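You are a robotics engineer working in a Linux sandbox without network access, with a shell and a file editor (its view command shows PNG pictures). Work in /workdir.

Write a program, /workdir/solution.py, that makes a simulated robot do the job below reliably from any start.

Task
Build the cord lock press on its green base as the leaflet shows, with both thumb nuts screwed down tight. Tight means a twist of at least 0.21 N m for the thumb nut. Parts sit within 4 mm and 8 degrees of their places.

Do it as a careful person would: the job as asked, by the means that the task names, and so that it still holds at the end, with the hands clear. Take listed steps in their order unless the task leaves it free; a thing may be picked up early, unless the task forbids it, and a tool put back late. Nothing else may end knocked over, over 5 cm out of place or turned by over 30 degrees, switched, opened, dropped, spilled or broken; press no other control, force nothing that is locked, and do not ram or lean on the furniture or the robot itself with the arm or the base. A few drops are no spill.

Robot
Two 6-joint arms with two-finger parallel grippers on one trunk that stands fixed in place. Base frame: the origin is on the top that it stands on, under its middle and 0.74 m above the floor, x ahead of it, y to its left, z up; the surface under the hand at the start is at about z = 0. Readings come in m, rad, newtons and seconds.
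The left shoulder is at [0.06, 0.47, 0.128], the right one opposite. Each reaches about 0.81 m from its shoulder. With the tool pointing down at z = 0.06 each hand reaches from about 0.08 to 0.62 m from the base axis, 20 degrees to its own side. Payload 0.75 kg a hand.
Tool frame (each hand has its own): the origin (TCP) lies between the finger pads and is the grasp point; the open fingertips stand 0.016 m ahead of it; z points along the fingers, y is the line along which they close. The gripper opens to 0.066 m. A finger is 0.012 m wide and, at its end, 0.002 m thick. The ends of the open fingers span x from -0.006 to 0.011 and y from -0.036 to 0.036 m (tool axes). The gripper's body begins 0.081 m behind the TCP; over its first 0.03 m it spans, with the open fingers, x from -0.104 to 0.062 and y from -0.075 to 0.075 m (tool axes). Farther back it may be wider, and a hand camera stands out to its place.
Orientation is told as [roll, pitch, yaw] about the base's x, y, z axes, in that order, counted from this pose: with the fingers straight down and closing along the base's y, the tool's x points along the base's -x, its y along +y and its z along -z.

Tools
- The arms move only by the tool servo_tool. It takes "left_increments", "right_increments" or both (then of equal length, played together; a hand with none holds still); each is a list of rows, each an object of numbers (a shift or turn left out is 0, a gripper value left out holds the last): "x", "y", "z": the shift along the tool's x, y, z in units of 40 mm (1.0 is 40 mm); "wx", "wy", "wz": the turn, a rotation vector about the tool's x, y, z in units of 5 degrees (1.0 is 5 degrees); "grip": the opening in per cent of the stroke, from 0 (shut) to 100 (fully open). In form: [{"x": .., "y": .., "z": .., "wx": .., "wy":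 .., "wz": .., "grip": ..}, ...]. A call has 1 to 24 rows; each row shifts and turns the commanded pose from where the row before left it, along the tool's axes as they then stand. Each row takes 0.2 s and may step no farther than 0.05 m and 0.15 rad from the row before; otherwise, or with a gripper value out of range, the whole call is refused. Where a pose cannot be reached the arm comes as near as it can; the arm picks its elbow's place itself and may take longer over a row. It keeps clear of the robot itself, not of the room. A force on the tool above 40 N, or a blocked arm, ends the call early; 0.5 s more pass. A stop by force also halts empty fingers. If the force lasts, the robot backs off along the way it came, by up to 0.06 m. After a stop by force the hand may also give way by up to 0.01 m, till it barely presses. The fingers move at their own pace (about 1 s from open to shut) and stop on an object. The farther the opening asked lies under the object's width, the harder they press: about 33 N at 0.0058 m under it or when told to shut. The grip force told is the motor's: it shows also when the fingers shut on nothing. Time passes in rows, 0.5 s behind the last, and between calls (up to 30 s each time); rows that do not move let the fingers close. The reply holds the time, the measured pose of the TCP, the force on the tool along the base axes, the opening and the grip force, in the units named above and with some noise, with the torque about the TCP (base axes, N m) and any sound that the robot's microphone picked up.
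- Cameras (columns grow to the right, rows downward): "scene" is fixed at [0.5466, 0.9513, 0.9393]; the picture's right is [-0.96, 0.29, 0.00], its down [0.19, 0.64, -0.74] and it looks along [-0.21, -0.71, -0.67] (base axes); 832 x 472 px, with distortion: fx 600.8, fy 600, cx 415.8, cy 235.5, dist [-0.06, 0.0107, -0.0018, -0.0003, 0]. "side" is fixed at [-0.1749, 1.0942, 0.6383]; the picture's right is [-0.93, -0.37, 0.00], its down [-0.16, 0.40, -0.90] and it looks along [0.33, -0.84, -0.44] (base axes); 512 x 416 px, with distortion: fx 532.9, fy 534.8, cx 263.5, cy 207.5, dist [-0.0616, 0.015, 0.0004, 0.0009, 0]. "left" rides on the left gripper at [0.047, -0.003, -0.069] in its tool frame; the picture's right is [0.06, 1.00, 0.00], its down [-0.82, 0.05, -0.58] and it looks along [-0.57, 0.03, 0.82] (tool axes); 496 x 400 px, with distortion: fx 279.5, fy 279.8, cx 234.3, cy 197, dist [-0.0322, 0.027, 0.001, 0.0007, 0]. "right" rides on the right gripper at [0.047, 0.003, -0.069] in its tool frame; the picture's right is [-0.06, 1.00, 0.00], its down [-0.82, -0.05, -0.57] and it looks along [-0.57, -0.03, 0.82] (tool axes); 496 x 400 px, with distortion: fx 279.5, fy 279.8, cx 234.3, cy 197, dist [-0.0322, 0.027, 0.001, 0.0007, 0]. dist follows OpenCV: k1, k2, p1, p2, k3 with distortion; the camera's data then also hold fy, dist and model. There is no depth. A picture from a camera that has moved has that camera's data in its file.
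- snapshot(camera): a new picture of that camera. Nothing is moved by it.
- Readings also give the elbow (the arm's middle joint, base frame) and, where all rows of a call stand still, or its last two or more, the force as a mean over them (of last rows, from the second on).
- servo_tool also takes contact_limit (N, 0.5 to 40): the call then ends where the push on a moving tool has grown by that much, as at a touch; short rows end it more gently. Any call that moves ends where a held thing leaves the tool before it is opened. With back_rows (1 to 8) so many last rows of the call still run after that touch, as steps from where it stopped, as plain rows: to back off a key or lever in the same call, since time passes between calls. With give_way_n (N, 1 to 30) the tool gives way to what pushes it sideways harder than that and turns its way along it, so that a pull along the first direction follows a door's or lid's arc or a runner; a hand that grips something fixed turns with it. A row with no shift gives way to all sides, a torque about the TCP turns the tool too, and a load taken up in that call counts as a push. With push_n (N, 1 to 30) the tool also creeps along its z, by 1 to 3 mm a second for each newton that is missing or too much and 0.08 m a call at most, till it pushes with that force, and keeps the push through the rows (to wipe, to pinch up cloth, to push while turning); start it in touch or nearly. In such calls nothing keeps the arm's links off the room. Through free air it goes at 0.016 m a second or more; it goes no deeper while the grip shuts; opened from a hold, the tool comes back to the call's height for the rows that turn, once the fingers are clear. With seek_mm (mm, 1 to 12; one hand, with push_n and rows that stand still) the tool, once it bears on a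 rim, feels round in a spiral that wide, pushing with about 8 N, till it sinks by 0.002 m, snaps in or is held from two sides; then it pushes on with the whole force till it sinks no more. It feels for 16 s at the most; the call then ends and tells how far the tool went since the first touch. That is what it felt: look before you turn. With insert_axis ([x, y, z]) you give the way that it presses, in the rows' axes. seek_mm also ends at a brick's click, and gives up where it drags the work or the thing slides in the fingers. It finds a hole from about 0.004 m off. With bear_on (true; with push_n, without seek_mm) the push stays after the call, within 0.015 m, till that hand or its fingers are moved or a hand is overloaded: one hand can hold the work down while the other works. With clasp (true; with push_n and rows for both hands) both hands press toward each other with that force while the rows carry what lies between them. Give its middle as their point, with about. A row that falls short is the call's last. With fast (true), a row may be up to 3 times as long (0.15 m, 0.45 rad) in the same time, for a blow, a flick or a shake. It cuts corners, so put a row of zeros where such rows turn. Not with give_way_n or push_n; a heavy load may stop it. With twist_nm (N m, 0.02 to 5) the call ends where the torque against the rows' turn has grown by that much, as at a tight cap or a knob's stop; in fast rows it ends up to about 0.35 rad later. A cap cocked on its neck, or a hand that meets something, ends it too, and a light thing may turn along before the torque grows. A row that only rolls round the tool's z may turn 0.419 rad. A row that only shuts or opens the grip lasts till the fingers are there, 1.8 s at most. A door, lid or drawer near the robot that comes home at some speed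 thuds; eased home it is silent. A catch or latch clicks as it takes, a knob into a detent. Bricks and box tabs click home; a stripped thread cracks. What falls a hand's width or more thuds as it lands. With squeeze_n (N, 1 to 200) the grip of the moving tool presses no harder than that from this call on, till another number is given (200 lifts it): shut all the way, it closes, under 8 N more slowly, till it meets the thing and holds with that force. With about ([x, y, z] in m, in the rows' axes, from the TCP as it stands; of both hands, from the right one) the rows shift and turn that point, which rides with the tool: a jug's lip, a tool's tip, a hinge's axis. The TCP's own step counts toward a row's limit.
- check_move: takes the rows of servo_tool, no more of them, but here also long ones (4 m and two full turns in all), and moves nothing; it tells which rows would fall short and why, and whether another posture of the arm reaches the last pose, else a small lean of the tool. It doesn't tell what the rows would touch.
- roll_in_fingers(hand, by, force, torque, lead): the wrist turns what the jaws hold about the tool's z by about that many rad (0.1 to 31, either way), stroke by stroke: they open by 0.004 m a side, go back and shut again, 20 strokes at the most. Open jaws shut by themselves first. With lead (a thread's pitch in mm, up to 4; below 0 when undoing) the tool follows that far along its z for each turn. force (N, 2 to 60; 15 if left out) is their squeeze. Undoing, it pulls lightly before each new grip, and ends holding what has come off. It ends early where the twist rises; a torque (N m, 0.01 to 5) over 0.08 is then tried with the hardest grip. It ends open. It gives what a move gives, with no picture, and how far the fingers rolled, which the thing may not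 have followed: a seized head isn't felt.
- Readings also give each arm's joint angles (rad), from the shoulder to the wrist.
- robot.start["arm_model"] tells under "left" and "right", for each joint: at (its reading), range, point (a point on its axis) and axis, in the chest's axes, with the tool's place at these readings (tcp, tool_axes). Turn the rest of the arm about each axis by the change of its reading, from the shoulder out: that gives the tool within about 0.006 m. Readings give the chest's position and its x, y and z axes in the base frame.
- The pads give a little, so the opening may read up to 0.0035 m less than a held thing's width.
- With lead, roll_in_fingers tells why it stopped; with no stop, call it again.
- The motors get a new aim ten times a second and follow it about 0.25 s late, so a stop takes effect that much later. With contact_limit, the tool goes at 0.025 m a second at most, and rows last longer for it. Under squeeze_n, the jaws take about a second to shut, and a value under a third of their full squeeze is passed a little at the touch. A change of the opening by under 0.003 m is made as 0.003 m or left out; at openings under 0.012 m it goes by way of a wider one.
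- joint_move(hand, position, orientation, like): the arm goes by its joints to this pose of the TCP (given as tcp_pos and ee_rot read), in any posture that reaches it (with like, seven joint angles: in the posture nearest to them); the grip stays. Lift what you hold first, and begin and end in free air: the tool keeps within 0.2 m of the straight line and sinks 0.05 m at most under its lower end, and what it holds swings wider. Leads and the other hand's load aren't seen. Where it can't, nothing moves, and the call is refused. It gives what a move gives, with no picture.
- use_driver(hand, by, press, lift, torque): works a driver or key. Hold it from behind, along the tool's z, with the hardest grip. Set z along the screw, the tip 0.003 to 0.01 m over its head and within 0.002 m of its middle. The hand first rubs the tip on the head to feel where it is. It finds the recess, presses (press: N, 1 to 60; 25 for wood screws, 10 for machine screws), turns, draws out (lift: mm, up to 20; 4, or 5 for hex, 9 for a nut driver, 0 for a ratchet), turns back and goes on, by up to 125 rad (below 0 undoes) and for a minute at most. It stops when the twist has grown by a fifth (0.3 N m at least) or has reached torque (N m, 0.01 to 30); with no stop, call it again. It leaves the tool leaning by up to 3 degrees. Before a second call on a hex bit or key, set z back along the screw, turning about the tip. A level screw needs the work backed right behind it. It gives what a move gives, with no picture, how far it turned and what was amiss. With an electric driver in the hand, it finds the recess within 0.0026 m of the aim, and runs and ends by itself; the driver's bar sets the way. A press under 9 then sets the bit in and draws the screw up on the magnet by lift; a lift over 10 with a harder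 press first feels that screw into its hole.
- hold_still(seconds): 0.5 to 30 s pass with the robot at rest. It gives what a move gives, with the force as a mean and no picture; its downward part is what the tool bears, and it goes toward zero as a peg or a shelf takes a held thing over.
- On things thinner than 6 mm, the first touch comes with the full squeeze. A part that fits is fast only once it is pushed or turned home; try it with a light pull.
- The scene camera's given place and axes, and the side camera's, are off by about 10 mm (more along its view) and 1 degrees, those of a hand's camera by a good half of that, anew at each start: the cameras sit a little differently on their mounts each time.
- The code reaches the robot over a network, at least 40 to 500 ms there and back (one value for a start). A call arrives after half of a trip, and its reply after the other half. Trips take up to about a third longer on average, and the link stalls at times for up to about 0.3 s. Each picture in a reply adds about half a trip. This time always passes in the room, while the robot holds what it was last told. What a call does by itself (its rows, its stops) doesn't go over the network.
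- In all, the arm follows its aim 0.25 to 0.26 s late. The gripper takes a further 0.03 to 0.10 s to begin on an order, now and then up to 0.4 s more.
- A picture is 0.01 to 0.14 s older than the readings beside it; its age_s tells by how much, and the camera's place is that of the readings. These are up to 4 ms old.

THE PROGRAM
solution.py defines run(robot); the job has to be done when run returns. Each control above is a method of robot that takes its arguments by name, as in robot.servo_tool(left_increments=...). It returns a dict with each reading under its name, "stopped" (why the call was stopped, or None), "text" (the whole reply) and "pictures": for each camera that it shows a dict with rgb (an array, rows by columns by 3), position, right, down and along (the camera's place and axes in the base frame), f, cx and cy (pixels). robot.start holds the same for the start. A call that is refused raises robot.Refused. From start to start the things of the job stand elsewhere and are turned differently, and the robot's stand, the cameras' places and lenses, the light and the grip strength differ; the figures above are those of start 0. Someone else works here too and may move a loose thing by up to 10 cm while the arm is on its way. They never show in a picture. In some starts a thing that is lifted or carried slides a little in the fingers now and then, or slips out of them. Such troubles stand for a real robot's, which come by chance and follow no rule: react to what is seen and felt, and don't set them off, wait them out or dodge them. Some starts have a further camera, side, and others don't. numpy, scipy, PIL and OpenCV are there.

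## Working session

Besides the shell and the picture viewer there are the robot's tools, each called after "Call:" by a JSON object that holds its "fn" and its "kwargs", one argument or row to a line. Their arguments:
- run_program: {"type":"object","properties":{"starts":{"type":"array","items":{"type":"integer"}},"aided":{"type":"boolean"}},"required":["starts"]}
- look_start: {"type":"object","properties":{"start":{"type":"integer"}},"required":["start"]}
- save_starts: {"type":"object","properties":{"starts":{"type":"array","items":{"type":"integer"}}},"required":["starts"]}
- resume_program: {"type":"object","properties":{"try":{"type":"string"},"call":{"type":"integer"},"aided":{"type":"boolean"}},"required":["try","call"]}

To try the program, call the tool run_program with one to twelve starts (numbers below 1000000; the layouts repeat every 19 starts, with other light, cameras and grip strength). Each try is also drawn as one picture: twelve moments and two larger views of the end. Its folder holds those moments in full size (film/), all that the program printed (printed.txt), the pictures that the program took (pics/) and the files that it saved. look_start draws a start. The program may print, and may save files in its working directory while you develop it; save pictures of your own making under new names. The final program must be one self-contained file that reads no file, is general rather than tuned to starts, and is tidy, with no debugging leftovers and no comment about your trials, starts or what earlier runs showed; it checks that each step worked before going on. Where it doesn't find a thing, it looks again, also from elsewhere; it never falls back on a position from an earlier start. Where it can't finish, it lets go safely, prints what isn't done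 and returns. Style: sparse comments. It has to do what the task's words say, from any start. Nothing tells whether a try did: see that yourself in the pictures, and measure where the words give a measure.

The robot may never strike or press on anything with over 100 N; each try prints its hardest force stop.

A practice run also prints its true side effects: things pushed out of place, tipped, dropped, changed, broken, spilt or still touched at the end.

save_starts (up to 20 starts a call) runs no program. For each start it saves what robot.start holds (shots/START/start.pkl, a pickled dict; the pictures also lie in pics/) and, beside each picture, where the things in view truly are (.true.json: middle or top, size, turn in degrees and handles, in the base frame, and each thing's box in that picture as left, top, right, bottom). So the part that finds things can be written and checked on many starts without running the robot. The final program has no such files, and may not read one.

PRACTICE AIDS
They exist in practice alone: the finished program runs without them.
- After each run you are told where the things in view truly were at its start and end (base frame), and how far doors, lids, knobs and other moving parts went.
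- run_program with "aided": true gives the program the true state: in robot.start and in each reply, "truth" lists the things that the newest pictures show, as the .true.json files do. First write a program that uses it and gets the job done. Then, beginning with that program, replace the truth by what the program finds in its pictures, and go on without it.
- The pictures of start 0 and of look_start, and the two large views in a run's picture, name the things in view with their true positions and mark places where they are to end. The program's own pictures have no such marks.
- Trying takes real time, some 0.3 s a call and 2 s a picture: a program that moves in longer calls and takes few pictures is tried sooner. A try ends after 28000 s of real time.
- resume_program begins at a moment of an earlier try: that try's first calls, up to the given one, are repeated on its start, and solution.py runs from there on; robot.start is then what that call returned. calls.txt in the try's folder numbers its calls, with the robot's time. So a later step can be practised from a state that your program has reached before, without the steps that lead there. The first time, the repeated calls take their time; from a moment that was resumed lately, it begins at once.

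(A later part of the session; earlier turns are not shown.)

```bash
cd /workdir; cat src/g_job.py | sed -n 420,767p; cat src/z_run.py
```

```text
                    picking, turn = self.best_pick(side, kind, thing.local, hold, self.obstacles(thing))
                    plan = side, thing, turn, hold
                    if min(picking, placing) > 0.3:
                        score = min(picking, placing) + 0.3 * (picking + placing) - 0.4 * tilt_of(hold)
                        direct.append((score, plan, seat))
                    if picking > 0:
                        gain = (rest - rest_after(hold)) * (picking > 0.3) - 0.2 * (width(kind, hold) != width(kind))
                        slant = 1 + (thing.local @ turn @ hold)[2, 2]
                        indirect.append((picking * (1 - slant) + gain, plan))
        if direct:
            _, plan, seat = best(direct)
            self.pick(*plan)
            return self.place(*plan[:2], seat)
        for _, (side, thing, turn, hold) in sorted(indirect, key=lambda option: -option[0])[:6]:
            if self.best_spot(side, thing, hold)[0] > 0:
                self.pick(side, thing, turn, hold)
                return self.put_down(side, thing)
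        raise Trouble(f'no hand can bring a {kind.name} to its place')

    # ---- handling

    def pick(self, side, thing, turn, hold):
        arm, kind, span = self.arms[side], thing.kind, width(thing.kind, hold)
        self.world.attach(thing, None, thing.local @ turn, guess_cov(kind, thing.local @ turn, MM))
        debug('pick', side, kind.name, thing.local[:2, 3], rest_of(thing.local), round(tilt_of(hold) / DEG), span)

        def at(height):
            return up(height) @ thing.local @ hold

        self.attempt = side, at(0)
        self.travel(side, at(HOVER), span + 14 * MM)
        if not all(self.look(side, thing)):
            raise Trouble(f'the {kind.name} is not where it was')
        clear = apply(thing.local, thing_points(kind))[:, 2].max() - apply(at(0), FINGER)[:, 2].min() + 6 * MM
        self.slide(side, at(clear))
        self.reach(side, at(clear), sideways=1.2 * MM, upward=3 * MM)
        self.slide(side, at(0), 12 * MM)
        if not all(self.look(side, thing)):
            raise Trouble(f'the {kind.name} is not between the fingers')
        self.reach(side, at(0), sideways=0.8 * MM, upward=1.5 * MM)
        before = inv(self.tool(side)) @ thing.local
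        arm.grip(0.0)
        debug('gripped', arm.opening, arm.read('finger_force'))
        if abs(arm.opening + 1.5 * MM - span) > 3.5 * MM:
            raise Trouble(f'the fingers did not close on the {kind.name}')
        before[1, 3] -= 0.7 * middle_of(kind, before)[1]
        self.world.attach(thing, side, inv(self.world.mount[side]) @ before,
                          spread(MM, MM, 0.3 * MM, 0.01, 0.01, 0.01))
        self.rise(side, HOVER)
        if not all(self.look(side, thing)):
            raise Trouble(f'the {kind.name} did not come up with the hand')
        self.attempt = None

    def put_down(self, side, thing):
        kind, arm = thing.kind, self.arms[side]
        spot = self.best_spot(side, thing, for_release(kind, inv(self.in_hand(thing))))[1:]
        if not spot:
            raise Trouble(f'there is no room to put the {kind.name} down')
        debug('spot', spot[0][:2, 3], rest_of(spot[0]))

        def at(height):
            return up(height) @ spot[0] @ for_release(kind, inv(self.in_hand(thing)))

        self.travel(side, at(HOVER))
        self.look(side, thing)
        self.slide(side, at(8 * MM))
        self.reach(side, at(8 * MM), sideways=2 * MM, upward=3 * MM)
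        self.lower(side, at(-2 * MM), 6 * MM)
        arm.grip(arm.opening + 14 * MM)
        self.world.attach(thing, None, spot[0], guess_cov(kind, spot[0], 1.5 * MM))
        self.rise(side, HOVER)
        if not all(self.look(side, thing)):
            raise Trouble(f'the {kind.name} does not rest as it was put')

    def enter_seat(self, thing, seat, turn):
        cov = spread(0.6 * MM, 0.6 * MM, 0.6 * MM, 0.003, 0.003, 1e-5 if thing.kind.round else 0.008)
        self.world.attach(thing, self.base, pose((seat.x, 0, seat.z)) @ turn, cov)
        seat.part = thing

    def sight_base(self, side, thing, above, anchors):
        """Looks past the held part at what it is to go on."""
        ahead = unit(above[:3, 0] * (-1, -1, 0))
        aside = np.cross((0, 0, 1), ahead)
        shifts = [(x, y * sign) for x, y in ((-30, 50), (-30, 90), (0, 60)) for sign in (1, -1)]
        sightings = 0
        for along, across in [(-60, 0)] * thing.kind.round + shifts + [(0, 0)]:
            T = pose(MM * (along * ahead + across * aside)) @ above
            if joint_room(inverse(side, T)) > -0.05 and sightings < 2 - thing.kind.round:
                self.travel(side, T)
                sightings += all(self.look(side, *anchors))
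        if not sightings:
            raise Trouble('the base is not where it was')

    def place(self, side, thing, seat):
        arm, kind = self.arms[side], thing.kind
        score, turn, drop = self.best_place(side, seat, inv(self.in_hand(thing)))
        debug('place', seat.x, score, heading(turn), drop)
        if score < 0.05:
            raise Trouble(f'the {kind.name} sits badly in the fingers')
        anchors = [self.base] + (self.all_of(PLATE) if kind is PUNCH else [])

        def at(z):
            return up(z - seat.z) @ self.seat_pose(seat) @ turn @ inv(self.in_hand(thing))

        def foot():
            return self.tool(side)[2, 3] - at(0)[2, 3]

        def goes_in(force):
            end = seat.z + (-2 * MM if kind is NUT else drop)
            for z, stride in ((max(seat.entry - 22 * MM, end), 6 * MM), (end, 18 * MM)):
                self.lower(side, at(z), stride, force)
                if z == end:
                    self.look(side, thing)
                    return foot() < min(end + 4.5 * MM, seat.entry - 2.5 * MM)
                if foot() > z + 4 * MM:
                    return False

        self.sight_base(side, thing, at(POST_TOP + 15 * MM), anchors)
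        self.travel(side, at(seat.entry + 20 * MM))
        self.attempt = side, at(seat.z + drop)
        for force in (10, 10, 14, 18):
            self.slide(side, at(seat.entry + 6 * MM))
            self.reach(side, at(seat.entry + 6 * MM), sideways=1 * MM, upward=3 * MM)
            if not self.look(side, thing, *(anchors if kind.round else ()))[0]:
                raise Trouble(f'the {kind.name} is no longer in the fingers')
            self.reach(side, at(seat.entry + 5 * MM))
            if goes_in(force):
                break
            debug('retry', foot())
            self.rise(side, seat.entry + 6 * MM - foot())
        else:
            raise Trouble(f'the {kind.name} does not go in')
        self.attempt = None
        if kind is NUT:
            arm.roll(max(arm.rolled, min(arm.rolled + 2, self.swing(side, self.seat_pose(seat))[1])))
            self.enter_seat(thing, seat, turn)
            self.run_down(side, thing, NUT_NEAR)
            return self.leave_nut(side)
        arm.grip(width(kind) + 10 * MM)
        self.enter_seat(thing, seat, turn)
        self.world.loosen(thing, spread(0, 0, 1.5 * MM, 0.01, 0.01, 0))
        self.rise(side, HOVER)
        self.look(side, thing, self.base)
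        match = self.world.match(thing, self.last_view)
        debug('seated', thing, gap(pose((seat.x, 0, seat.z)) @ turn, thing.local), match and match.score)
        self.enter_seat(thing, seat, turn)
        if seat.entry - seat.z > HOVER:
            self.rise(side, seat.entry - seat.z - HOVER)
        if match and match.score < 0.62:
            raise Trouble(f'the {kind.name} does not sit in its place')

    # ---- the nuts

    def swing(self, side, T):
        """The wrist's angles between which the hand can turn a nut at T."""
        q, obstacles = self.world.joints(side, T @ grasp(NUT)), self.obstacles()
        runs = [[]]
        for angle in np.arange(-2.4, 2.41, 0.1):
            q[5] = SIDES[side] * angle
            if obstacles.clearance(apply(self.world.tool(side, q), HAND)) > 12 * MM:
                runs[-1].append(angle)
            else:
                runs.append([])
        run = max(runs, key=len) or [0.0, 0.5]
        return run[0], run[-1]

    def at_nut(self, side, nut, angle):
        q = self.world.joints(side, self.world.where(nut) @ grasp(NUT))
        q[5] = SIDES[side] * angle
        return self.world.tool(side, q)

    def go_to_nut(self, seat):
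        """Brings the better placed hand round a nut on its post."""
        nut = seat.part
        side = max(SIDES, key=lambda side: self.best_place(side, seat, grasp(NUT))[0])
        first = self.swing(side, self.world.where(nut))[0]

        def at(rise):
            return up(rise) @ self.at_nut(side, nut, first)

        self.travel(side, at(HOVER), width(NUT) + 14 * MM)
        if not self.look(side, self.base, nut)[1]:
            raise Trouble('the nut is not where it was')
        self.slide(side, at(16 * MM))
        self.reach(side, at(16 * MM), sideways=1.5 * MM, upward=3 * MM)
        self.slide(side, at(0), 10 * MM)
        return side

    def leave_nut(self, side):
        self.arms[side].grip(width(NUT) + 14 * MM)
        self.rise(side, HOVER)

    def open_at(self, side, nut, angle):
        """Lets go of a nut, turns the wrist to an angle and looks where the nut is now."""
        arm = self.arms[side]
        if arm.opening < width(NUT) - 5 * MM:
            raise Trouble('the nut slipped out of the fingers')
        arm.grip(width(NUT) + 20 * MM)
        backward = angle < arm.rolled
        arm.roll(angle)
        if backward or not arm.wrist_drags:
            arm.wrist_drags.append(abs(arm.twist))
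        self.world.loosen(self.base, level_cov(BASE, self.base.local, 1.5 * MM, 0))
        self.world.loosen(nut, spread(0, 0, 0.4 * MM, 0, 0, 0))
        if not self.look(side, self.base, nut)[1]:
            raise Trouble('the nut is not between the fingers')

    def close_on(self, side, nut, angle, off_axis=0.5 * MM):
        arm, lag = self.arms[side], self.arms[side].lag
        self.reach(side, self.at_nut(side, nut, angle) @ pose((-off_axis, 0, 0)), sideways=0.9 * MM, upward=1.8 * MM)
        arm.relax(lag)
        arm.grip(0.0)
        if abs(arm.opening - width(NUT)) > 3 * MM:
            raise Trouble('the fingers did not close on the nut')

    def stroke(self, side, angle, rate):
        """Turns a gripped nut until the wrist is at an angle; tells if it resisted on the way."""
        arm = self.arms[side]
        for end in np.linspace(arm.rolled, angle, int((angle - arm.rolled) / (12 * rate)) + 2)[1:]:
            try:
                arm.roll(end, rate, twist_nm=0.14)
            except Stopped:
                debug('stop', self.link.state['stopped'])
                return True
            if arm.net_twist > 0.14:
                return True
        return False

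    def run_down(self, side, nut, height=0.0):
        """Turns a nut stroke by stroke, down to a height or until it resists."""
        arm = self.arms[side]
        first, last = self.swing(side, self.world.where(nut))
        for _ in range(int(80 / (last - first)) + 4):
            self.open_at(side, nut, first)
            if nut.local[2, 3] < height:
                return
            self.close_on(side, nut, first)
            resists = self.stroke(side, last, 0.3 if nut.local[2, 3] > NUT_FREE else 0.1)
            debug('stroke', arm.rolled - first, arm.twist, arm.wrist_drags[-1], nut.local[2, 3])
            nut.local = nut.local @ up(-PITCH * (arm.rolled - first) / (2 * np.pi))
            if resists and nut.local[2, 3] < NUT_FREE:
                return
        raise Trouble('the nut does not come down')

    def back_off(self, side, nut):
        first, last = self.swing(side, self.world.where(nut))
        start = min(first + 1.3, last)
        self.open_at(side, nut, start)
        self.close_on(side, nut, start, 1.5 * MM)
        self.arms[side].roll(first, 0.1)
        debug('backed')

    def wring(self, side, nut):
        """Twists a nut in small steps, past a corner if the fingers slide; gives the most it withstood."""
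        arm, most = self.arms[side], 0.0
        first = self.swing(side, self.world.where(nut))[0]
        self.open_at(side, nut, first)
        self.close_on(side, nut, first, 2 * MM)
        start = self.tool(side)
        for _ in range(16):
            arm.roll(arm.rolled + 0.05)
            debug('twist', arm.twist, arm.opening, gap(self.tool(side), start)[0])
            most = max(most, arm.net_twist)
            if most > TIGHT + 0.04 or abs(gap(self.tool(side), start)[0]) > 6 * MM:
                break
        arm.roll(arm.rolled - 0.04)
        return most

    def tighten(self, seat):
        side, twist = self.go_to_nut(seat), 1.0 if seat.tight else 0.0
        for _ in range(10):
            if twist < 0.14:
                self.run_down(side, seat.part)
            twist = self.wring(side, seat.part)
            seat.tight = twist > TIGHT
            if seat.tight:
                return self.leave_nut(side)
        raise Trouble('the nut does not come tight')

    # ---- the whole

    def get_clear(self):
        """Brings the hands up and empty out of whatever they were doing."""
        for side in list(self.away):
            arm, load = self.arms[side], self.held(side)
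            if load and arm.opening < width(load.kind, inv(self.in_hand(load))) - 6 * MM:
                self.world.forget(load)
                load = None
            if not load and self.tool(side)[2, 3] < 0.2:
                arm.grip(min(arm.opening + 10 * MM, FULL_OPENING))
            if self.tool(side)[2, 3] < 0.2:
                self.rise(side, min(0.2 - self.tool(side)[2, 3], 0.12))
            if load:
                self.put_down(side, load)

    def assemble(self):
        for _ in range(3 * len(self.seats)):
            debug('checkpoint', self)
            empty = self.empty_seats()
            if not empty:
                return
            self.advance(empty[0].kind)
        raise Trouble('the parts get no nearer to their places')

    def fasten(self):
        """Brings both nuts down on the bar before either is tightened, so that it stays level."""
        one, other = (seat for seat in self.seats if seat.kind is NUT)
        for seat in (other, one):
            if seat.part.local[2, 3] > NUT_FREE:
                side = self.go_to_nut(seat)
                self.run_down(side, seat.part, NUT_NEAR)
                self.leave_nut(side)
        if not other.tight:
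            side = self.go_to_nut(one)
            self.run_down(side, one.part)
            self.back_off(side, one.part)
            self.leave_nut(side)
            one.tight = False
        for seat in (other, one, other):
            self.tighten(seat)

    def build(self):
        self.get_clear()
        self.survey()
        self.assemble()
        self.fasten()

    def withdraw(self):
        self.get_clear()
        for side in list(self.away):
            self.travel(side, outlook(side, *REST))

    def persist(self, work, tries):
        for _ in range(tries):
            try:
                return work()
            except (Trouble, np.linalg.LinAlgError) as trouble:
                print(f'Setback: {trouble}.')
                debug('trouble', trouble)
                self.failed += [self.attempt] if self.attempt else []
                self.attempt = None

    def undone(self):
        missing = [f'a {seat.kind.name} is not fitted' for seat in self.empty_seats()]
        return missing + ['a nut is not tight' for seat in self.seats
                          if seat.kind is NUT and seat.part and not seat.tight]


def run(robot):
    job = Job(robot)
    try:
        job.persist(job.build, 20)
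    finally:
        job.persist(job.withdraw, 3)
        undone = job.undone()
        print(f"Not done: {'; '.join(undone)}." if undone else 'The press is built and both nuts are tight.')
```

```bash
cd /workdir; cat src/d_find.py; cat src/a_geom.py
```

```text
# ---------------------------------------------------------------- finding things

CELL = 1.5 * MM
GRID_ORIGIN, GRID_SHAPE = np.array([-0.03, -0.6]), (496, 768)


def from_above(view, image, level):
    """An image laid out on the plane z = level, and how well the view shows each cell."""
    cells = np.stack(np.mgrid[3.5:GRID_SHAPE[0]:8, 3.5:GRID_SHAPE[1]:8], -1)
    points = np.dstack([GRID_ORIGIN + cells * CELL, np.full(cells.shape[:2], level)])
    seen = apply(inv(view.camera), points)
    steep = np.clip((view.camera[2, 3] - level) / norm(seen) - 0.45, 0, 1)
    coarse = np.dstack([view.pixels(seen), steep / norm(seen) ** 2 * (seen[..., 2] > 0.05)])
    fine = cv2.resize(coarse.astype(np.float32), GRID_SHAPE[::-1])
    return sample(image, fine[..., :2]), sample(view.free, fine[..., :2]) * fine[..., 2]


def balanced(inside, outside):
    return (inside / inside.sum() - outside / outside.sum()).astype(np.float32)


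def kernel_axes(reach, yaw=0.0):
    x, y = np.mgrid[-int(reach / CELL):int(reach / CELL) + 1, -int(reach / CELL):int(reach / CELL) + 1] * CELL
    return x * np.cos(yaw) + y * np.sin(yaw), y * np.cos(yaw) - x * np.sin(yaw)


def evidence(view, kind, fallen, floor=0.0):
    """How much each cell looks like a kind (of long kinds: like a piece of it) in one view."""
    body, r = kind.body, np.hypot(*kernel_axes(0.03))
    if kind is DRAWING:
        return from_above(view, view.mask('green') + view.mask('brown'), DRAWING_POSE[2, 3])
    level = 14 * MM if fallen else 0.4 * body.low + 0.6 * body.high if kind.colour else body.high
    image, weight = from_above(view, view.mask(kind.colour) if kind.colour else view.light, floor + level)

    def contrast(inside, outside):
        return cv2.filter2D(image, -1, balanced(inside, outside))

    if kind.colour and not kind.round:
        return image, weight
    if kind.colour:
        response = contrast(r < 0.85 * body.rx, r > body.rx + 9 * MM)
    elif fallen:
        small, large = (cv2.morphologyEx(image, cv2.MORPH_OPEN, disc(d / CELL)) for d in (0.012, 0.042))
        response = np.clip((small - np.maximum(large, -0.05)) / 0.3, 0, 1)
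    else:
        bore = kind.shape[-1].rx
        response = contrast((r > bore + MM / 2) & (r < bore + 3 * MM), (r > bore / 2) & (r < bore - MM / 2))
        if kind is NEST:
            wall = contrast((r > bore) & (r < body.rx), (r > body.rx + MM) & (r < body.rx + 5 * MM))
            response = np.minimum(response, 2 * wall)
        response = np.clip(response / 0.35, 0, 1)
    return response, cv2.erode(weight, np.ones((13, 13), np.uint8))


def overview(layers):
    total, weights = 0.0, 0.5
    for image, weight in layers:
        total, weights = total + image * weight, weights + weight
    return total / weights


def cell_of(place):
    return tuple(((place - GRID_ORIGIN) / CELL).round().astype(int).tolist())


def uncovered(things, margin):
    """Which cells lie farther than a margin from the things on the table, and before the leaflet."""
    bare = np.ones(GRID_SHAPE, np.float32)
    for thing in things:
        if thing.kind is DRAWING:
            corners = apply(thing.local @ inv(DRAWING_POSE), [(-1, 0, 0), (0.1, 0, 0), (0.1, 1, 0), (-1, 1, 0)])
            cv2.fillConvexPoly(bare, np.array([cell_of(corner[:2])[::-1] for corner in corners]), 0)
        elif thing.parent is None:
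            spine, radius = footprint(thing.kind, thing.local)
            for place in spine:
                cv2.circle(bare, cell_of(place)[::-1], int((radius + margin) / CELL), 0, -1)
    return bare


def lures(views, kind, parts):
    """Where something on the table looks like a kind, standing or fallen, but is none of the parts."""
    bare = uncovered(parts, 15 * MM)
    scores = (overview(evidence(view, kind, fallen) for view in views) * bare for fallen in (False, True))
    return [cv2.dilate(np.maximum(score, 0), np.ones((7, 7), np.uint8)).astype(np.float16) for score in scores]


def hints(views, kind, most, area=1.0, fallen=False, lure=0.0, floor=0.0):
    """Poses within an area at which a kind may stand, the likeliest first."""
    score = overview(evidence(view, kind, fallen, floor) for view in views) - lure
    score = blur(score * area, 2.0 if fallen else 0.1)
    yaws, body = np.zeros(GRID_SHAPE), kind.body
    if not kind.round:
        layer, score = score, np.full(GRID_SHAPE, -1.0)
        for yaw in np.arange(-180, 0, 2 if kind is PLATE else 5) * DEG:
            x, y = np.abs(kernel_axes(body.rx + 0.02, yaw))
            if kind is PLATE:
                inside = np.any([np.hypot(x - s.x, y) < 2.5 * MM for s in kind.shape[1:]], 0)
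            else:
                inside = (x < body.rx) & (y < body.ry)
            around = (x < body.rx + 0.015) & (y < body.ry + 0.015) & ~inside
            response = cv2.filter2D(layer, -1, balanced(inside, around))
            yaws[response > score] = yaw
            score = np.maximum(score, response)
    found = []
    for _ in range(most):
        cell = np.unravel_index(score.argmax(), GRID_SHAPE)
        if score[cell] < 0.12:
            break
        T = up(floor) @ flat(*(GRID_ORIGIN + np.array(cell) * CELL), yaws[cell])
        found.append(T @ DRAWING_POSE if kind is DRAWING else T)
        cv2.circle(score, (int(cell[1]), int(cell[0])), int((body.ry + 0.01) / CELL), -1, -1)
    return found


def guess_cov(kind, T, shift):
    if kind is DRAWING:
        return level_cov(kind, T, 2 * shift, 2 * MM) + spread(0, 0, 0, 0.01, 0, 0)
    if not kind.round and T[2, 3] > 5 * MM:
        return level_cov(kind, T, shift, shift) + spread(0, 0, 0, 30 * shift, 10 * shift, 0)
    return level_cov(kind, T, shift)


def best_views(views, point, count):
    def shows(view):
        seen = apply(inv(view.camera), [point])
        return seen[0, 2] > 0.03 and sample(view.free, view.pixels(seen))[0] == 1

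    return sorted(filter(shows, views), key=lambda v: norm(v.camera[:3, 3] - point - (0, 0, 0.1)))[:count]


def rate(world, views, thing):
    """How well the best placed views agree with the map on a thing, and how much edge that explains."""
    top = apply(world.where(thing), (0, 0, thing.kind.body.high))
    matches = [m for m in (world.match(thing, view) for view in best_views(views, top, 6)) if m]
    scores = sorted(m.score for m in matches)
    if not scores:
        return 0.0, 0.0
    return np.mean(scores[len(scores) // 3:]), np.mean([m.support for m in matches])


def try_guess(world, views, kind, T, shift):
    """Fits a thing to the views without changing the map; gives its support, rating and pose."""
    thing = world.add(kind, T, guess_cov(kind, T, shift))
    for view in best_views(views, middle_of(kind, T), 5):
        world.measure(thing, view, alone=True)
    score, support = rate(world, views, thing)
    world.forget(thing)
    return support, score, thing.local


def locate_base(world, views, base):
    """Sets the base, with what it carries, where the views show it; false if they do not."""
    before, rated = base.local, []
    for T in [before] + hints(views, BASE, 2):
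        T = T if T[:3, 0] @ before[:3, 0] > 0 else T @ flat(0, 0, np.pi)
        world.attach(base, None, T, guess_cov(BASE, T, 8 * MM))
        rated.append((rate(world, views, base)[0], T))
    debug('base', [round(r[0], 2) for r in rated])
    score, T = best(rated)
    world.attach(base, None, T if score > 0.55 else before, guess_cov(BASE, T, 8 * MM))
    return score > 0.55


def footprint(kind, T):
    """Points along a thing's middle line, and its half width."""
    body = kind.body
    axis, reach = (T[:3, 2], kind.height / 2) if kind.round else (T[:3, 0], body.rx)
    along = np.linspace(-1, 1, 15) * max(reach - body.ry, 0)
    return (middle_of(kind, T) + np.outer(along, axis))[:, :2], body.ry


def overlap(kind, T, other, B):
    (a, ra), (b, rb) = footprint(kind, T), footprint(other, B)
    return norm(a[:, None] - b).min() < 0.65 * (ra + rb)


def ways_to_rest(kind, fallen, floor):
    """A round part may have toppled; a long one may lean on what it fell on."""
    ways = [np.eye(4)]
    if fallen and kind.round:
        yaws = np.arange(0, 180 if kind in REVERSIBLE else 360, 20) * DEG
        ways += [flat(0, 0, yaw) @ resting(kind, LYING) for yaw in yaws]
        ways += [resting(kind, INVERTED)] * (kind not in REVERSIBLE)
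    elif floor:
        ways += [pose((0, 0, 0.09 * abs(lean) - floor), rot(0, lean, 0)) for lean in (-0.24, -0.15, 0.15, 0.24)]
    return ways


def best_guess(world, views, kind, place, fallen):
    """The rating and pose of a kind near a place, in whichever way it rests."""
    ways = ways_to_rest(kind, fallen, place[2, 3] * (kind in PARTS))
    options = [try_guess(world, views, kind, place @ way, (4 if len(ways) > 1 else 2.5) * MM) for way in ways]
    debug('rated', kind, place, options)
    top = max(score for _, score, _ in options)
    return best(option for option in options if option[1] > top - 0.15)[1:]


def lacking(world, kind):
    return kind.count - sum(thing.kind is kind for thing in world.things)


def search_area(world, kind, floor):
    """Beside the known things; above the table, on the base or, for a long part, across anything."""
    if not floor:
        return uncovered(world.things, 2 * MM)
    return 1 - uncovered([thing for thing in world.things if thing.kind is BASE], 0) if kind.round else 1.0


def candidates(world, views, kind, floor, lure, fallen):
    """Ratings, suspicions and poses of what may be a thing of a kind at a level."""
    area, tried = search_area(world, kind, floor), []
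    standing, toppled = lure or (0.0, np.zeros(GRID_SHAPE))
    places = hints(views, kind, 8, area, True, toppled, floor) if fallen and kind.round else []
    for T in places + hints(views, kind, 2 * kind.count + 2, area, False, standing, floor):
        if all(norm(T[:2, 3] - place) > 8 * MM for place in tried):
            tried.append(T[:2, 3])
            suspicion = 0.2 * min(2 * float(toppled[cell_of(T[:2, 3])]), 1)
            score, T = best_guess(world, views, kind, T, fallen)
            yield score - suspicion, suspicion, T


def convincing(kind, score):
    return score > (0.5 if kind is SPRING else 0.62)


def find_clutter(world, views):
    """Places where something dark or coloured stands that is none of the known things."""
    odd = overview(from_above(view, view.mask('not table'), 12 * MM) for view in views)
    cells = np.argwhere(blur(odd, 1.5)[::4, ::4] > 0.7) * 4
    places = GRID_ORIGIN + cells * CELL
    for thing in world.things:
        spine, radius = footprint(thing.kind, thing.local)
        places = places[norm(places[:, None] - spine).min(1) > 1.4 * radius + 6 * MM]
    return places


"""Builds the cord lock press, measuring every grasp and fit with the hand cameras."""
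from dataclasses import dataclass
from functools import cached_property, lru_cache

import cv2
import numpy as np
from scipy.linalg import block_diag
from scipy.spatial.transform import Rotation

MM = 1e-3
DEG = np.pi / 180
DOWN = np.diag([-1.0, 1.0, -1.0])
SIDES = {'left': -1, 'right': 1}


class Trouble(Exception):
    """A step did not work and may be tried again."""


def best(options):
    return max(options, key=lambda option: option[0], default=(-1.0,))


# ---------------------------------------------------------------- poses

def rot(*vector):
    return cv2.Rodrigues(np.array(vector, float))[0]


def pose(position=(0, 0, 0), axes=np.eye(3)):
    T = np.eye(4)
    T[:3, :3], T[:3, 3] = axes, position
    return T


def flat(x, y, yaw=0.0, z=0.0):
    return pose((x, y, z), rot(0, 0, yaw))


def up(height):
    return pose((0, 0, height))


def inv(T):
    return pose(-T[:3, :3].T @ T[:3, 3], T[:3, :3].T)


def apply(T, points):
    return np.asarray(points) @ T[:3, :3].T + T[:3, 3]


def step(change):
    return pose(change[:3], rot(*change[3:]))


def gap(A, B):
    D = inv(A) @ B
    return np.r_[D[:3, 3], Rotation.from_matrix(D[:3, :3]).as_rotvec()]


def adjoint(T):
    R = T[:3, :3]
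    return np.block([[R, np.cross(T[:3, 3], R.T).T], [np.zeros((3, 3)), R]])


def norm(v):
    return np.linalg.norm(v, axis=-1)


def unit(v):
    return v / np.maximum(norm(v), 1e-12)[..., None]


def square_up(columns):
    u, _, v = np.linalg.svd(np.array(columns, float).T)
    return u @ v


def heading(T):
    return np.arctan2(T[1, 0], T[0, 0])


def tool_pose(position, yaw, tilt=0.0):
    """Tool whose camera looks along yaw, with the fingers swung forward by tilt."""
    return pose(position, rot(0, 0, yaw) @ rot(0, -tilt, 0) @ DOWN)


# ---------------------------------------------------------------- kinematics

UPPER_ARM = np.array([0.05955, 0, 0.3])
FOREARM, WRIST_TO_TCP = 0.3, 0.1997
JOINT_LOW = np.array([-2.9, -1.7, 0.42, -2.9, 0.25, -2.9])
JOINT_HIGH = np.array([2.9, 1.12, 2.9, 2.9, 2.08, 2.9])


def shoulder(side):
    return np.array([0.06, -0.47 * SIDES[side], 0.128])


def forward(side, q):
    s = SIDES[side]
    return (pose(shoulder(side), rot(0, 0, s * q[0]) @ rot(0, q[1], 0))
            @ pose(UPPER_ARM, rot(0, q[2], 0))
            @ pose((0, 0, FOREARM), rot(0, 0, s * q[3]) @ rot(0, q[4], 0) @ rot(0, 0, s * q[5]))
            @ up(WRIST_TO_TCP))


def inverse(side, T):
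    """Joint angles for a tool pose; beyond reach, those of the stretched arm."""
    s, upper = SIDES[side], norm(UPPER_ARM)
    w = T[:3, 3] - WRIST_TO_TCP * T[:3, 2] - shoulder(side)
    waist, crook = np.arctan2(w[1], w[0]), np.arctan2(UPPER_ARM[0], UPPER_ARM[2])
    bend = np.arccos(np.clip((w @ w - upper ** 2 - FOREARM ** 2) / (2 * upper * FOREARM), -1, 1))
    lift = (np.arctan2(np.hypot(w[0], w[1]), w[2]) - crook
            - np.arctan2(FOREARM * np.sin(bend), upper + FOREARM * np.cos(bend)))
    M = (rot(0, 0, waist) @ rot(0, lift + bend + crook, 0)).T @ T[:3, :3]
    return np.array([s * waist, lift, bend + crook, s * np.arctan2(M[1, 2], M[0, 2]),
                     np.arccos(np.clip(M[2, 2], -1, 1)), s * np.arctan2(M[2, 1], -M[2, 0])])


def elbow_room(q):
    """A wall may stand beside a shoulder, so the elbow keeps from leaning out there."""
    return 0.1 + np.sin(q[0]) * (rot(0, q[1], 0) @ unit(UPPER_ARM))[0] * (q[1] < 0)


def joint_room(q):
    return min((q - JOINT_LOW).min(), (JOINT_HIGH - q).min(), 3 * elbow_room(q))


def jacobian(side, q):
    T = forward(side, q)
    return np.array([gap(T, forward(side, q + d)) for d in np.eye(6) * 1e-5]).T / 1e-5
```

```bash
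cd /workdir; ls runs | tail -12; grep -n -E "Setback|review|found|drop|Not done|built" runs/025_start61/printed.txt | cut -c1-170 | tail -50
```

```text
024_start50
024_start51
024_start52
024_start53
025_start59
025_start61
025_start62
025_start67
025_start68
025_start69
025_start70
025_start71
1:Setback: dropped.
2:Setback: the nest is not where it was.
3:Setback: dropped.
4:Setback: no hand can bring a bar to its place.
5:Setback: no hand can bring a punch to its place.
6:Setback: no plate was found.
7:Setback: no spring was found.
```

```bash
cd /workdir; grep -n -E "Setback|review|drop|Not done|built|seated" runs/025_start69/printed.txt | cut -c1-190 | tail -50
```

```text
1:Setback: the nest is not where it was.
2:Setback: dropped.
3:Setback: the punch does not sit in its place.
4:Setback: dropped.
5:Setback: no bar was found.
6:Setback: no bar was found.
7:Setback: the bar is not between the fingers.
```

```bash
cd /workdir; ls runs/025_start69 | head -20; cat dev/sum.sh; cat dev/x8.py; cat dev/hooks.py | head -120
```

```text
calls.txt
ck
film
film.png
log.txt
ov
pics
printed.txt
rec.pkl
solution.py
#!/bin/sh
# sum.sh run-number
for d in /workdir/runs/$1_*; do echo "== $(basename $d)"; grep -h 'TROUBLE\|survey.*\(FALSE\|UNFOUND\)\|END\|Error\|spot' $d/log.txt | cut -c1-${2:-210}; done
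MAXT=6
def run(robot):
    job=dev_job(robot); rng=np.random.default_rng(int(abs(robot.start['left_tcp_pos'][0]+robot.start['right_tcp_pos'][1])*1e6)); U=rng.uniform
    todo=set(rng.choice(14,2,replace=False).tolist()); plain=job.place
    def place(side,thing,seat):
        n=14-len(job.empty_seats())
        if n not in todo: return plain(side,thing,seat)
        todo.remove(n); hold=inv(job.in_hand(thing)); turn=job.best_place(side,seat,hold)[1]
        opts=[job.world.where(job.base)@pose((seat.x*U(.3,1),s*U(.025,.045),.149))@turn@hold for s in (1,-1)]
        T=max(opts,key=lambda T:min(joint_room(inverse(side,T)),.1)+U(0,.01))
        job.travel(side,T); job.arms[side].grip(width(thing.kind)+.02); say('DROP',thing.kind.name,n); job.world.forget(thing)
        raise Trouble('dropped')
    job.place=place; fz=globals()['freeze']
    def freeze2(j):
        del j.place; r=fz(j); j.place=place; return r
    globals()['freeze']=freeze2
    try:
        job.persist(job.build,20); job.persist(job.withdraw,3)
    except Exception: say(traceback.format_exc())
    say('END',sum(bool(s.part) for s in job.seats),[s.tight for s in job.seats[-2:]],'troubles',len(TROUBLES),'t=%.0f real=%.0f cpu=%.0f'%(job.link.state['clock'],time.time()-T0,time.process_time()))
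    TAP[0].save()
import os, traceback, copy, resource
LOG=open('log.txt','w'); TAP=[None]; JOB=[None]
def say(*a): print(f'[{TAP[0].n if TAP[0] else 0}]',*a,file=LOG,flush=True)
KINDS={k.name:k for k in list(NAMES.values())+[DRAWING]}
class Pk(pickle.Pickler):
    def persistent_id(s,o):
        if isinstance(o,Kind): return ('k',o.name)
        if isinstance(o,Link): return ('l',)
        if isinstance(o,type) and o.__name__ in('Thing','Seat','Map','Arm','Job','View','Match'): return ('c',o.__name__)
def dump(o):
    if isinstance(o,Kind): return ('K',o.name)
    return o
def freeze(job):
    memo={}
    def f(o):
        if isinstance(o,Kind): return {'__k':o.name}
        if isinstance(o,Link): return {'__l':1}
        if isinstance(o,View): return {'__v':dict(side=o.side,pic=dict(rgb=cv2.imencode('.jpg',o.rgb,[1,95])[1],f=o.focal[0],fy=o.focal[1],cx=o.centre[0],cy=o.centre[1],dist=o.dist),joints=o.joints,opening=o.opening,camera=o.camera,free=np.packbits(o.free>0))}
        if o is job.scenery and o:
            if len(o)!=len(NSC): NSC[:]=o; pickle.dump({k.name:v for k,v in o.items()},open('ck/scenery.pk','wb'))
            return {'__s':1}
        if type(o).__name__ in('Thing','Seat','Map','Arm','Job'):
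            if id(o) not in memo:
                memo[id(o)]={'__c':type(o).__name__}; memo[id(o)]['d']={k:f(v) for k,v in o.__dict__.items()}
            return memo[id(o)]
        if isinstance(o,dict): return {k:f(v) for k,v in o.items()}
        if isinstance(o,list): return [f(v) for v in o]
        return o
    return f(job)
def thaw(d,link,folder=None):
    memo={}
    def f(o):
        if isinstance(o,dict):
            if '__k' in o: return KINDS[o['__k']]
            if '__l' in o: return link
            if '__v' in o:
                o=o['__v']; v=View(o['side'],dict(o['pic'],rgb=cv2.imdecode(o['pic']['rgb'],1)),o['joints'],o['opening']); v.camera=o['camera']; v.free=np.unpackbits(o['free']).reshape(v.free.shape).astype(np.float32); return v
            if '__s' in o:
                if not folder: return {}
                return {KINDS[k]:v for k,v in pickle.load(open(folder+'/scenery.pk','rb')).items()}
            if '__c' in o:
                if id(o) not in memo:
                    c=globals()[o['__c']]; x=memo[id(o)]=c.__new__(c); x.__dict__.update({k:f(v) for k,v in o['d'].items()})
                return memo[id(o)]
            return {k:f(v) for k,v in o.items()}
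        if isinstance(o,list): return [f(v) for v in o]
        return o
    return f(d)
def truth_of(kind,p):
    c=[t for t in TAP[0].truth or [] if NAMES.get(t['name']) is kind]
    return min(c,key=lambda t:norm(np.array(t['centre'])-p)) if c else None
def debug(tag,*a):
    job=JOB[0]
    if resource.getrusage(0).ru_maxrss>520e3: raise MemoryError('dev guard')
    if tag=='rated': return
    if tag=='kept':
        if a[1]<.8: say('kept',a[0],round(a[1],2))
        return
    if tag=='found':
        if job.tours>1 and a[1]>.5: k,sc,T,su=a; c=middle_of(k,T); tr=truth_of(k,c); say('FOUND',k.name,round(sc,2),round(su,2),c*1e3,'rest',rest_of(T),T[:3,2],tr and (tr['centre'],tr['yaw'],tr['tilt']))
        return
    if tag=='checkpoint':
        os.makedirs('ck',exist_ok=True); a[0].last_view=None; pickle.dump(freeze(a[0]),open(f'ck/{TAP[0].n}.pkl','wb')); say('CHECKPOINT t=%.0f real=%.0f mem=%d'%(job.link.state['clock'],time.time()-T0,resource.getrusage(0).ru_maxrss//1024)); return
    if tag=='look':
        view,seen,wanted=a; os.makedirs('ov',exist_ok=True); cv2.imwrite(f'ov/{TAP[0].n:04d}.jpg',show(job.world,view,1.5)); out=[]
        for t in wanted:
            s=f'{t.kind.name}={seen.get(t)}'
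            if t.parent in SIDES: H=job.in_hand(t); s+=f' hand {H[:3,3]*1e3} axis {H[:3,2]/DEG}'
            else:
                W=job.world.where(t); tr=truth_of(t.kind,W[:3,3]); s+=f' {W[:3,3]*1e3}'+(f' {heading(W)/DEG:.1f}' if not t.kind.round else '')+(f" T{tr['centre']} {tr['yaw']} {tr.get('tilt','')}" if tr else '')
            out.append(s)
        say('look',*out,'missing:',[t.kind.name for t,v in seen.items() if v is False]); return
    if tag=='survey':
        seen={}
        for sh in TAP[0].shots[-20:]:
            for t in sh['truth'] or []:
                if t['name'] in NAMES and t['name']!='press base': seen[(t['name'],*np.round(t['centre'],2))]=t
        out=[]; used=set()
        for th in job.world.things:
            if th.parent is None and th.kind not in(DRAWING,BASE):
                c=middle_of(th.kind,th.local); m=[k for k,t in seen.items() if NAMES[t['name']] is th.kind and norm(np.array(t['centre'])-c)<.012]
                used|=set(m)
                if not m and seen: out.append(f'FALSE {th.kind.name} {c}')
        out+=[f"UNFOUND {t['name']} {t['centre']} yaw {t['yaw']} tilt {t.get('tilt')}" for k,t in seen.items() if k not in used and t['centre'][2]<.026]
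        say('survey',len(job.world.things),'clutter',len(job.clutter),*out); return
    if tag=='trouble':
        say('TROUBLE',a[0]); TROUBLES.append(1)
        if len(TROUBLES)>MAXT: raise KeyError('too many')
        return
    if tag=='trim': say('  trim n=%d'%a[0],np.array(a[1:])*1e3); return
    if tag=='catch':
        side,T=a; say('  at',(job.tool(side)[:3,3]-T[:3,3])*1e3,'F',job.arms[side].read('contact_force'),'lag',(job.arms[side].command+SAG-job.arms[side].joints)*1e3); return
    if tag=='seated': say('SEATED',a[0].kind.name,a[1]*1e3,a[2] and round(a[2],2)); return
    say(tag,*[round(float(x),4) if isinstance(x,(float,np.floating)) else x for x in a])
T0=time.time(); TROUBLES=[]; NSC=[]; MAXT=6
def dev_job(robot,resume=None):
    tap=TAP[0]=Tap(robot)
    if resume:
        job=thaw(pickle.load(open(resume,'rb')),Link(tap),os.path.dirname(resume)); tap.n=int(os.path.basename(resume)[:-4])
        fresh=Job(tap)
        for a,b in zip(fresh.seats,job.seats): a.part=b.part; a.tight=getattr(b,'tight',False)
        job.seats=fresh.seats
        for k,v in fresh.__dict__.items(): job.__dict__.setdefault(k,v)
        for side in SIDES:
            for k,v in fresh.arms[side].__dict__.items(): job.arms[side].__dict__.setdefault(k,v)
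    else: job=Job(tap)
    JOB[0]=job; return job
```

```bash
cd /workdir; grep -n -B14 -A14 "does not sit" runs/025_start69/log.txt | cut -c1-230
```

```text
391-[567] route right 3 0.0
392-[570] look base=True [334.09  22.3    0.15] -95.3 T[0.34, 0.024, 0.067] -95.0 0 plate=True [334.1   22.97  87.01] -95.4 T[0.34, 0.024, 0.092] -95.0 0 missing: []
393-[570] route right 1 0.0
394-[572]   trim n=0 [0.51 0.98 7.67]
395-[573] look punch=True hand [-17.74  -0.47  41.31] axis [ 32.04   0.17 -47.5 ] base=True [334.07  22.35   0.16] -95.4 T[0.34, 0.024, 0.067] -95.0 0 plate=True [334.04  22.85  87.01] -95.4 T[0.34, 0.024, 0.092] -95.0 0 missing: 
396-[577]   trim n=4 [0.28 0.25 1.72]
397-[578]   at [1.37 0.77 0.2 ] F [2.3, 2.3, 2.5] lag [-4.99  7.83  7.23 10.8  -3.31 -1.63]
398-[579]   at [0.61 0.84 0.91] F [0.4, 1.3, 3.2] lag [-3.21  6.12 10.66  4.11 -3.42 -6.06]
399-[580]   at [-0.49 -0.47 -0.55] F [1.7, 0.6, 2.2] lag [ 3.03  6.2   6.78  1.93 -1.95 -6.66]
400-[581]   at [-0.43  0.13  0.48] F [0.7, 0.9, 2.7] lag [ 1.8   5.91 10.53  8.79 -6.34 -8.09]
401-[582]   at [-0.09  0.27  0.21] F [0.2, 1.9, 2.2] lag [-5.82  6.97  9.17  8.61 -3.66 -9.44]
402-[583] look punch=True hand [-17.98  -0.44  41.63] axis [ 32.12   0.15 -47.45] missing: []
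403-[587] look punch=False [334.02  22.2   70.16] T[0.34, 0.025, 0.089] 70.0 0 base=True [334.02  22.2    0.16] -95.4 T[0.34, 0.024, 0.067] -95.0 0 missing: ['punch', 'punch']
404-[587] SEATED punch [0. 0. 0. 0. 0. 0.] 0.45
405:[587] TROUBLE the punch does not sit in its place
406-[590] route right 1 0.0
407-[591] route left 1 0.0
408-[593] route left 1 0.0
409-[595] route left 1 0.0
410-[597] route left 1 0.0
411-[599] route left 1 0.0
412-[601] route left 1 0.0
413-[603] route left 1 0.0
414-[605] route left 1 0.0
415-[607] route left 1 0.0
416-[609] route left 1 0.0
417-[611] route left 1 0.0
418-[612] route right 1 0.0
419-[614] route right 1 0.0
```

```bash
cd /workdir; grep -n -E "DROP|TROUBLE|review|FOUND|survey|base \[|kept|END" runs/025_start61/log.txt | cut -c1-200 | tail -48
```

```text
128:[195] review empty nest 0.5288 -103.3823
137:[204] FOUND nest 0.86 0.02 [ 353.02 -100.81   12.96] rest 0 [-0.  0.  1.] ([0.354, -0.1, 0.013], 42.0, 0)
138:[204] survey 17 clutter 1395
417:[595] DROP bar 11
418:[595] TROUBLE dropped
440:[639] base [np.float64(0.56), np.float64(0.32), np.float64(0.3)]
441:[639] review punch 0.9651 53.9744
442:[639] review punch 0.9405 67.6719
443:[639] review punch 0.9524 82.1774
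444:[639] review empty bar 0.2766 -228.1634
445:[639] FOUND bar 0.98 0.0 [177.05 -45.93  29.05] rest 0 [-0.03 -0.    1.  ] ([0.176, -0.043, 0.029], -92.0, 0)
446:[639] survey 17 clutter 1246
448:[639] TROUBLE no hand can bring a bar to its place
471:[681] base [np.float64(0.51), np.float64(0.45), np.float64(0.55)]
472:[681] review punch 0.2987 -17.331
473:[681] review punch 0.1786 -58.8849
474:[681] review punch 0.3387 -6.5316
475:[681] review empty punch 0.298 -18.305
476:[681] review empty punch 0.2395 -38.8771
477:[681] review empty punch 0.3356 -18.1322
480:[683] FOUND punch 0.72 0.0 [ 554.28 -101.66   29.39] rest 1 [ 0.44 -0.89  0.16] ([0.138, -0.076, 0.089], -104.0, 0)
481:[683] survey 15 clutter 1448 FALSE nut [ 0.45 -0.09  0.01] FALSE punch [ 0.55 -0.1   0.03] UNFOUND thumb nut [0.456, -0.082, 0.007] yaw 115.0 tilt 0
483:[683] TROUBLE no hand can bring a punch to its place
506:[731] base [np.float64(0.5), np.float64(0.44), np.float64(0.7)]
507:[731] kept bar 0.67
508:[731] kept punch 0.0
509:[731] review plate 0.5166 -230.0855
510:[731] review empty plate 0.5406 -197.263
511:[731] FOUND plate 0.58 0.0 [343.55 509.43  35.65] rest 0 [-0.08  0.02  1.  ] ([0.14, -0.04, 0.092], -93.0, 0)
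512:[731] FOUND plate 0.57 0.0 [342.98 543.74  18.98] rest 0 [-0.    0.25  0.97] ([0.14, -0.04, 0.092], -93.0, 0)
513:[731] FOUND bar 0.56 0.0 [165.01 -75.62   7.01] rest 0 [ 0. -0.  1.] ([0.176, -0.043, 0.029], -92.0, 0)
514:[731] FOUND bar 0.54 0.0 [165.44 -50.95   7.01] rest 0 [ 0. -0.  1.] ([0.176, -0.043, 0.029], -92.0, 0)
515:[731] FOUND plate 0.53 0.0 [342.33 551.82   5.4 ] rest 0 [-0.  0.  1.] ([0.14, -0.04, 0.092], -93.0, 0)
516:[731] FOUND plate 0.51 0.0 [343.4  498.9    5.42] rest 0 [-0.  0.  1.] ([0.14, -0.04, 0.092], -93.0, 0)
517:[731] survey 12 clutter 1509 FALSE nut [ 0.44 -0.09  0.01] UNFOUND thumb nut [0.456, -0.082, 0.007] yaw 115.0 tilt 0
519:[731] TROUBLE no plate was found
542:[773] base [np.float64(0.58), np.float64(0.51), np.float64(0.3)]
543:[773] review spring 0.0 -90.8874
544:[773] review spring 0.0 -130.6117
545:[773] review empty spring 0.0 -90.1471
546:[773] review empty spring 0.0 -130.8705
547:[773] FOUND plate 0.62 0.0 [350.01 532.92   5.39] rest 0 [-0. -0.  1.] ([0.14, -0.04, 0.092], -93.0, 0)
550:[775] FOUND punch 0.52 0.0 [ 699.72 -323.35    7.4 ] rest 1 [0.1  0.98 0.16] ([0.138, -0.076, 0.089], -104.0, 0)
551:[775] FOUND bar 0.51 0.0 [161.17 -59.81   7.01] rest 0 [-0. -0.  1.] ([0.176, -0.043, 0.029], -92.0, 0)
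552:[775] survey 11 clutter 1388 FALSE holder [ 0.3  -0.18  0.01] FALSE nut [ 0.33 -0.26  0.01] FALSE nut [ 0.45 -0.1   0.01] FALSE plate [0.35 0.53 0.01] UNFOUND thumb nut [0.456, -0.082, 0.007] yaw 
554:[775] TROUBLE no spring was found
578:    if len(TROUBLES)>MAXT: raise KeyError('too many')
582:[775] END 5 [False, False] troubles 7 t=1262 real=2689 cpu=678
```

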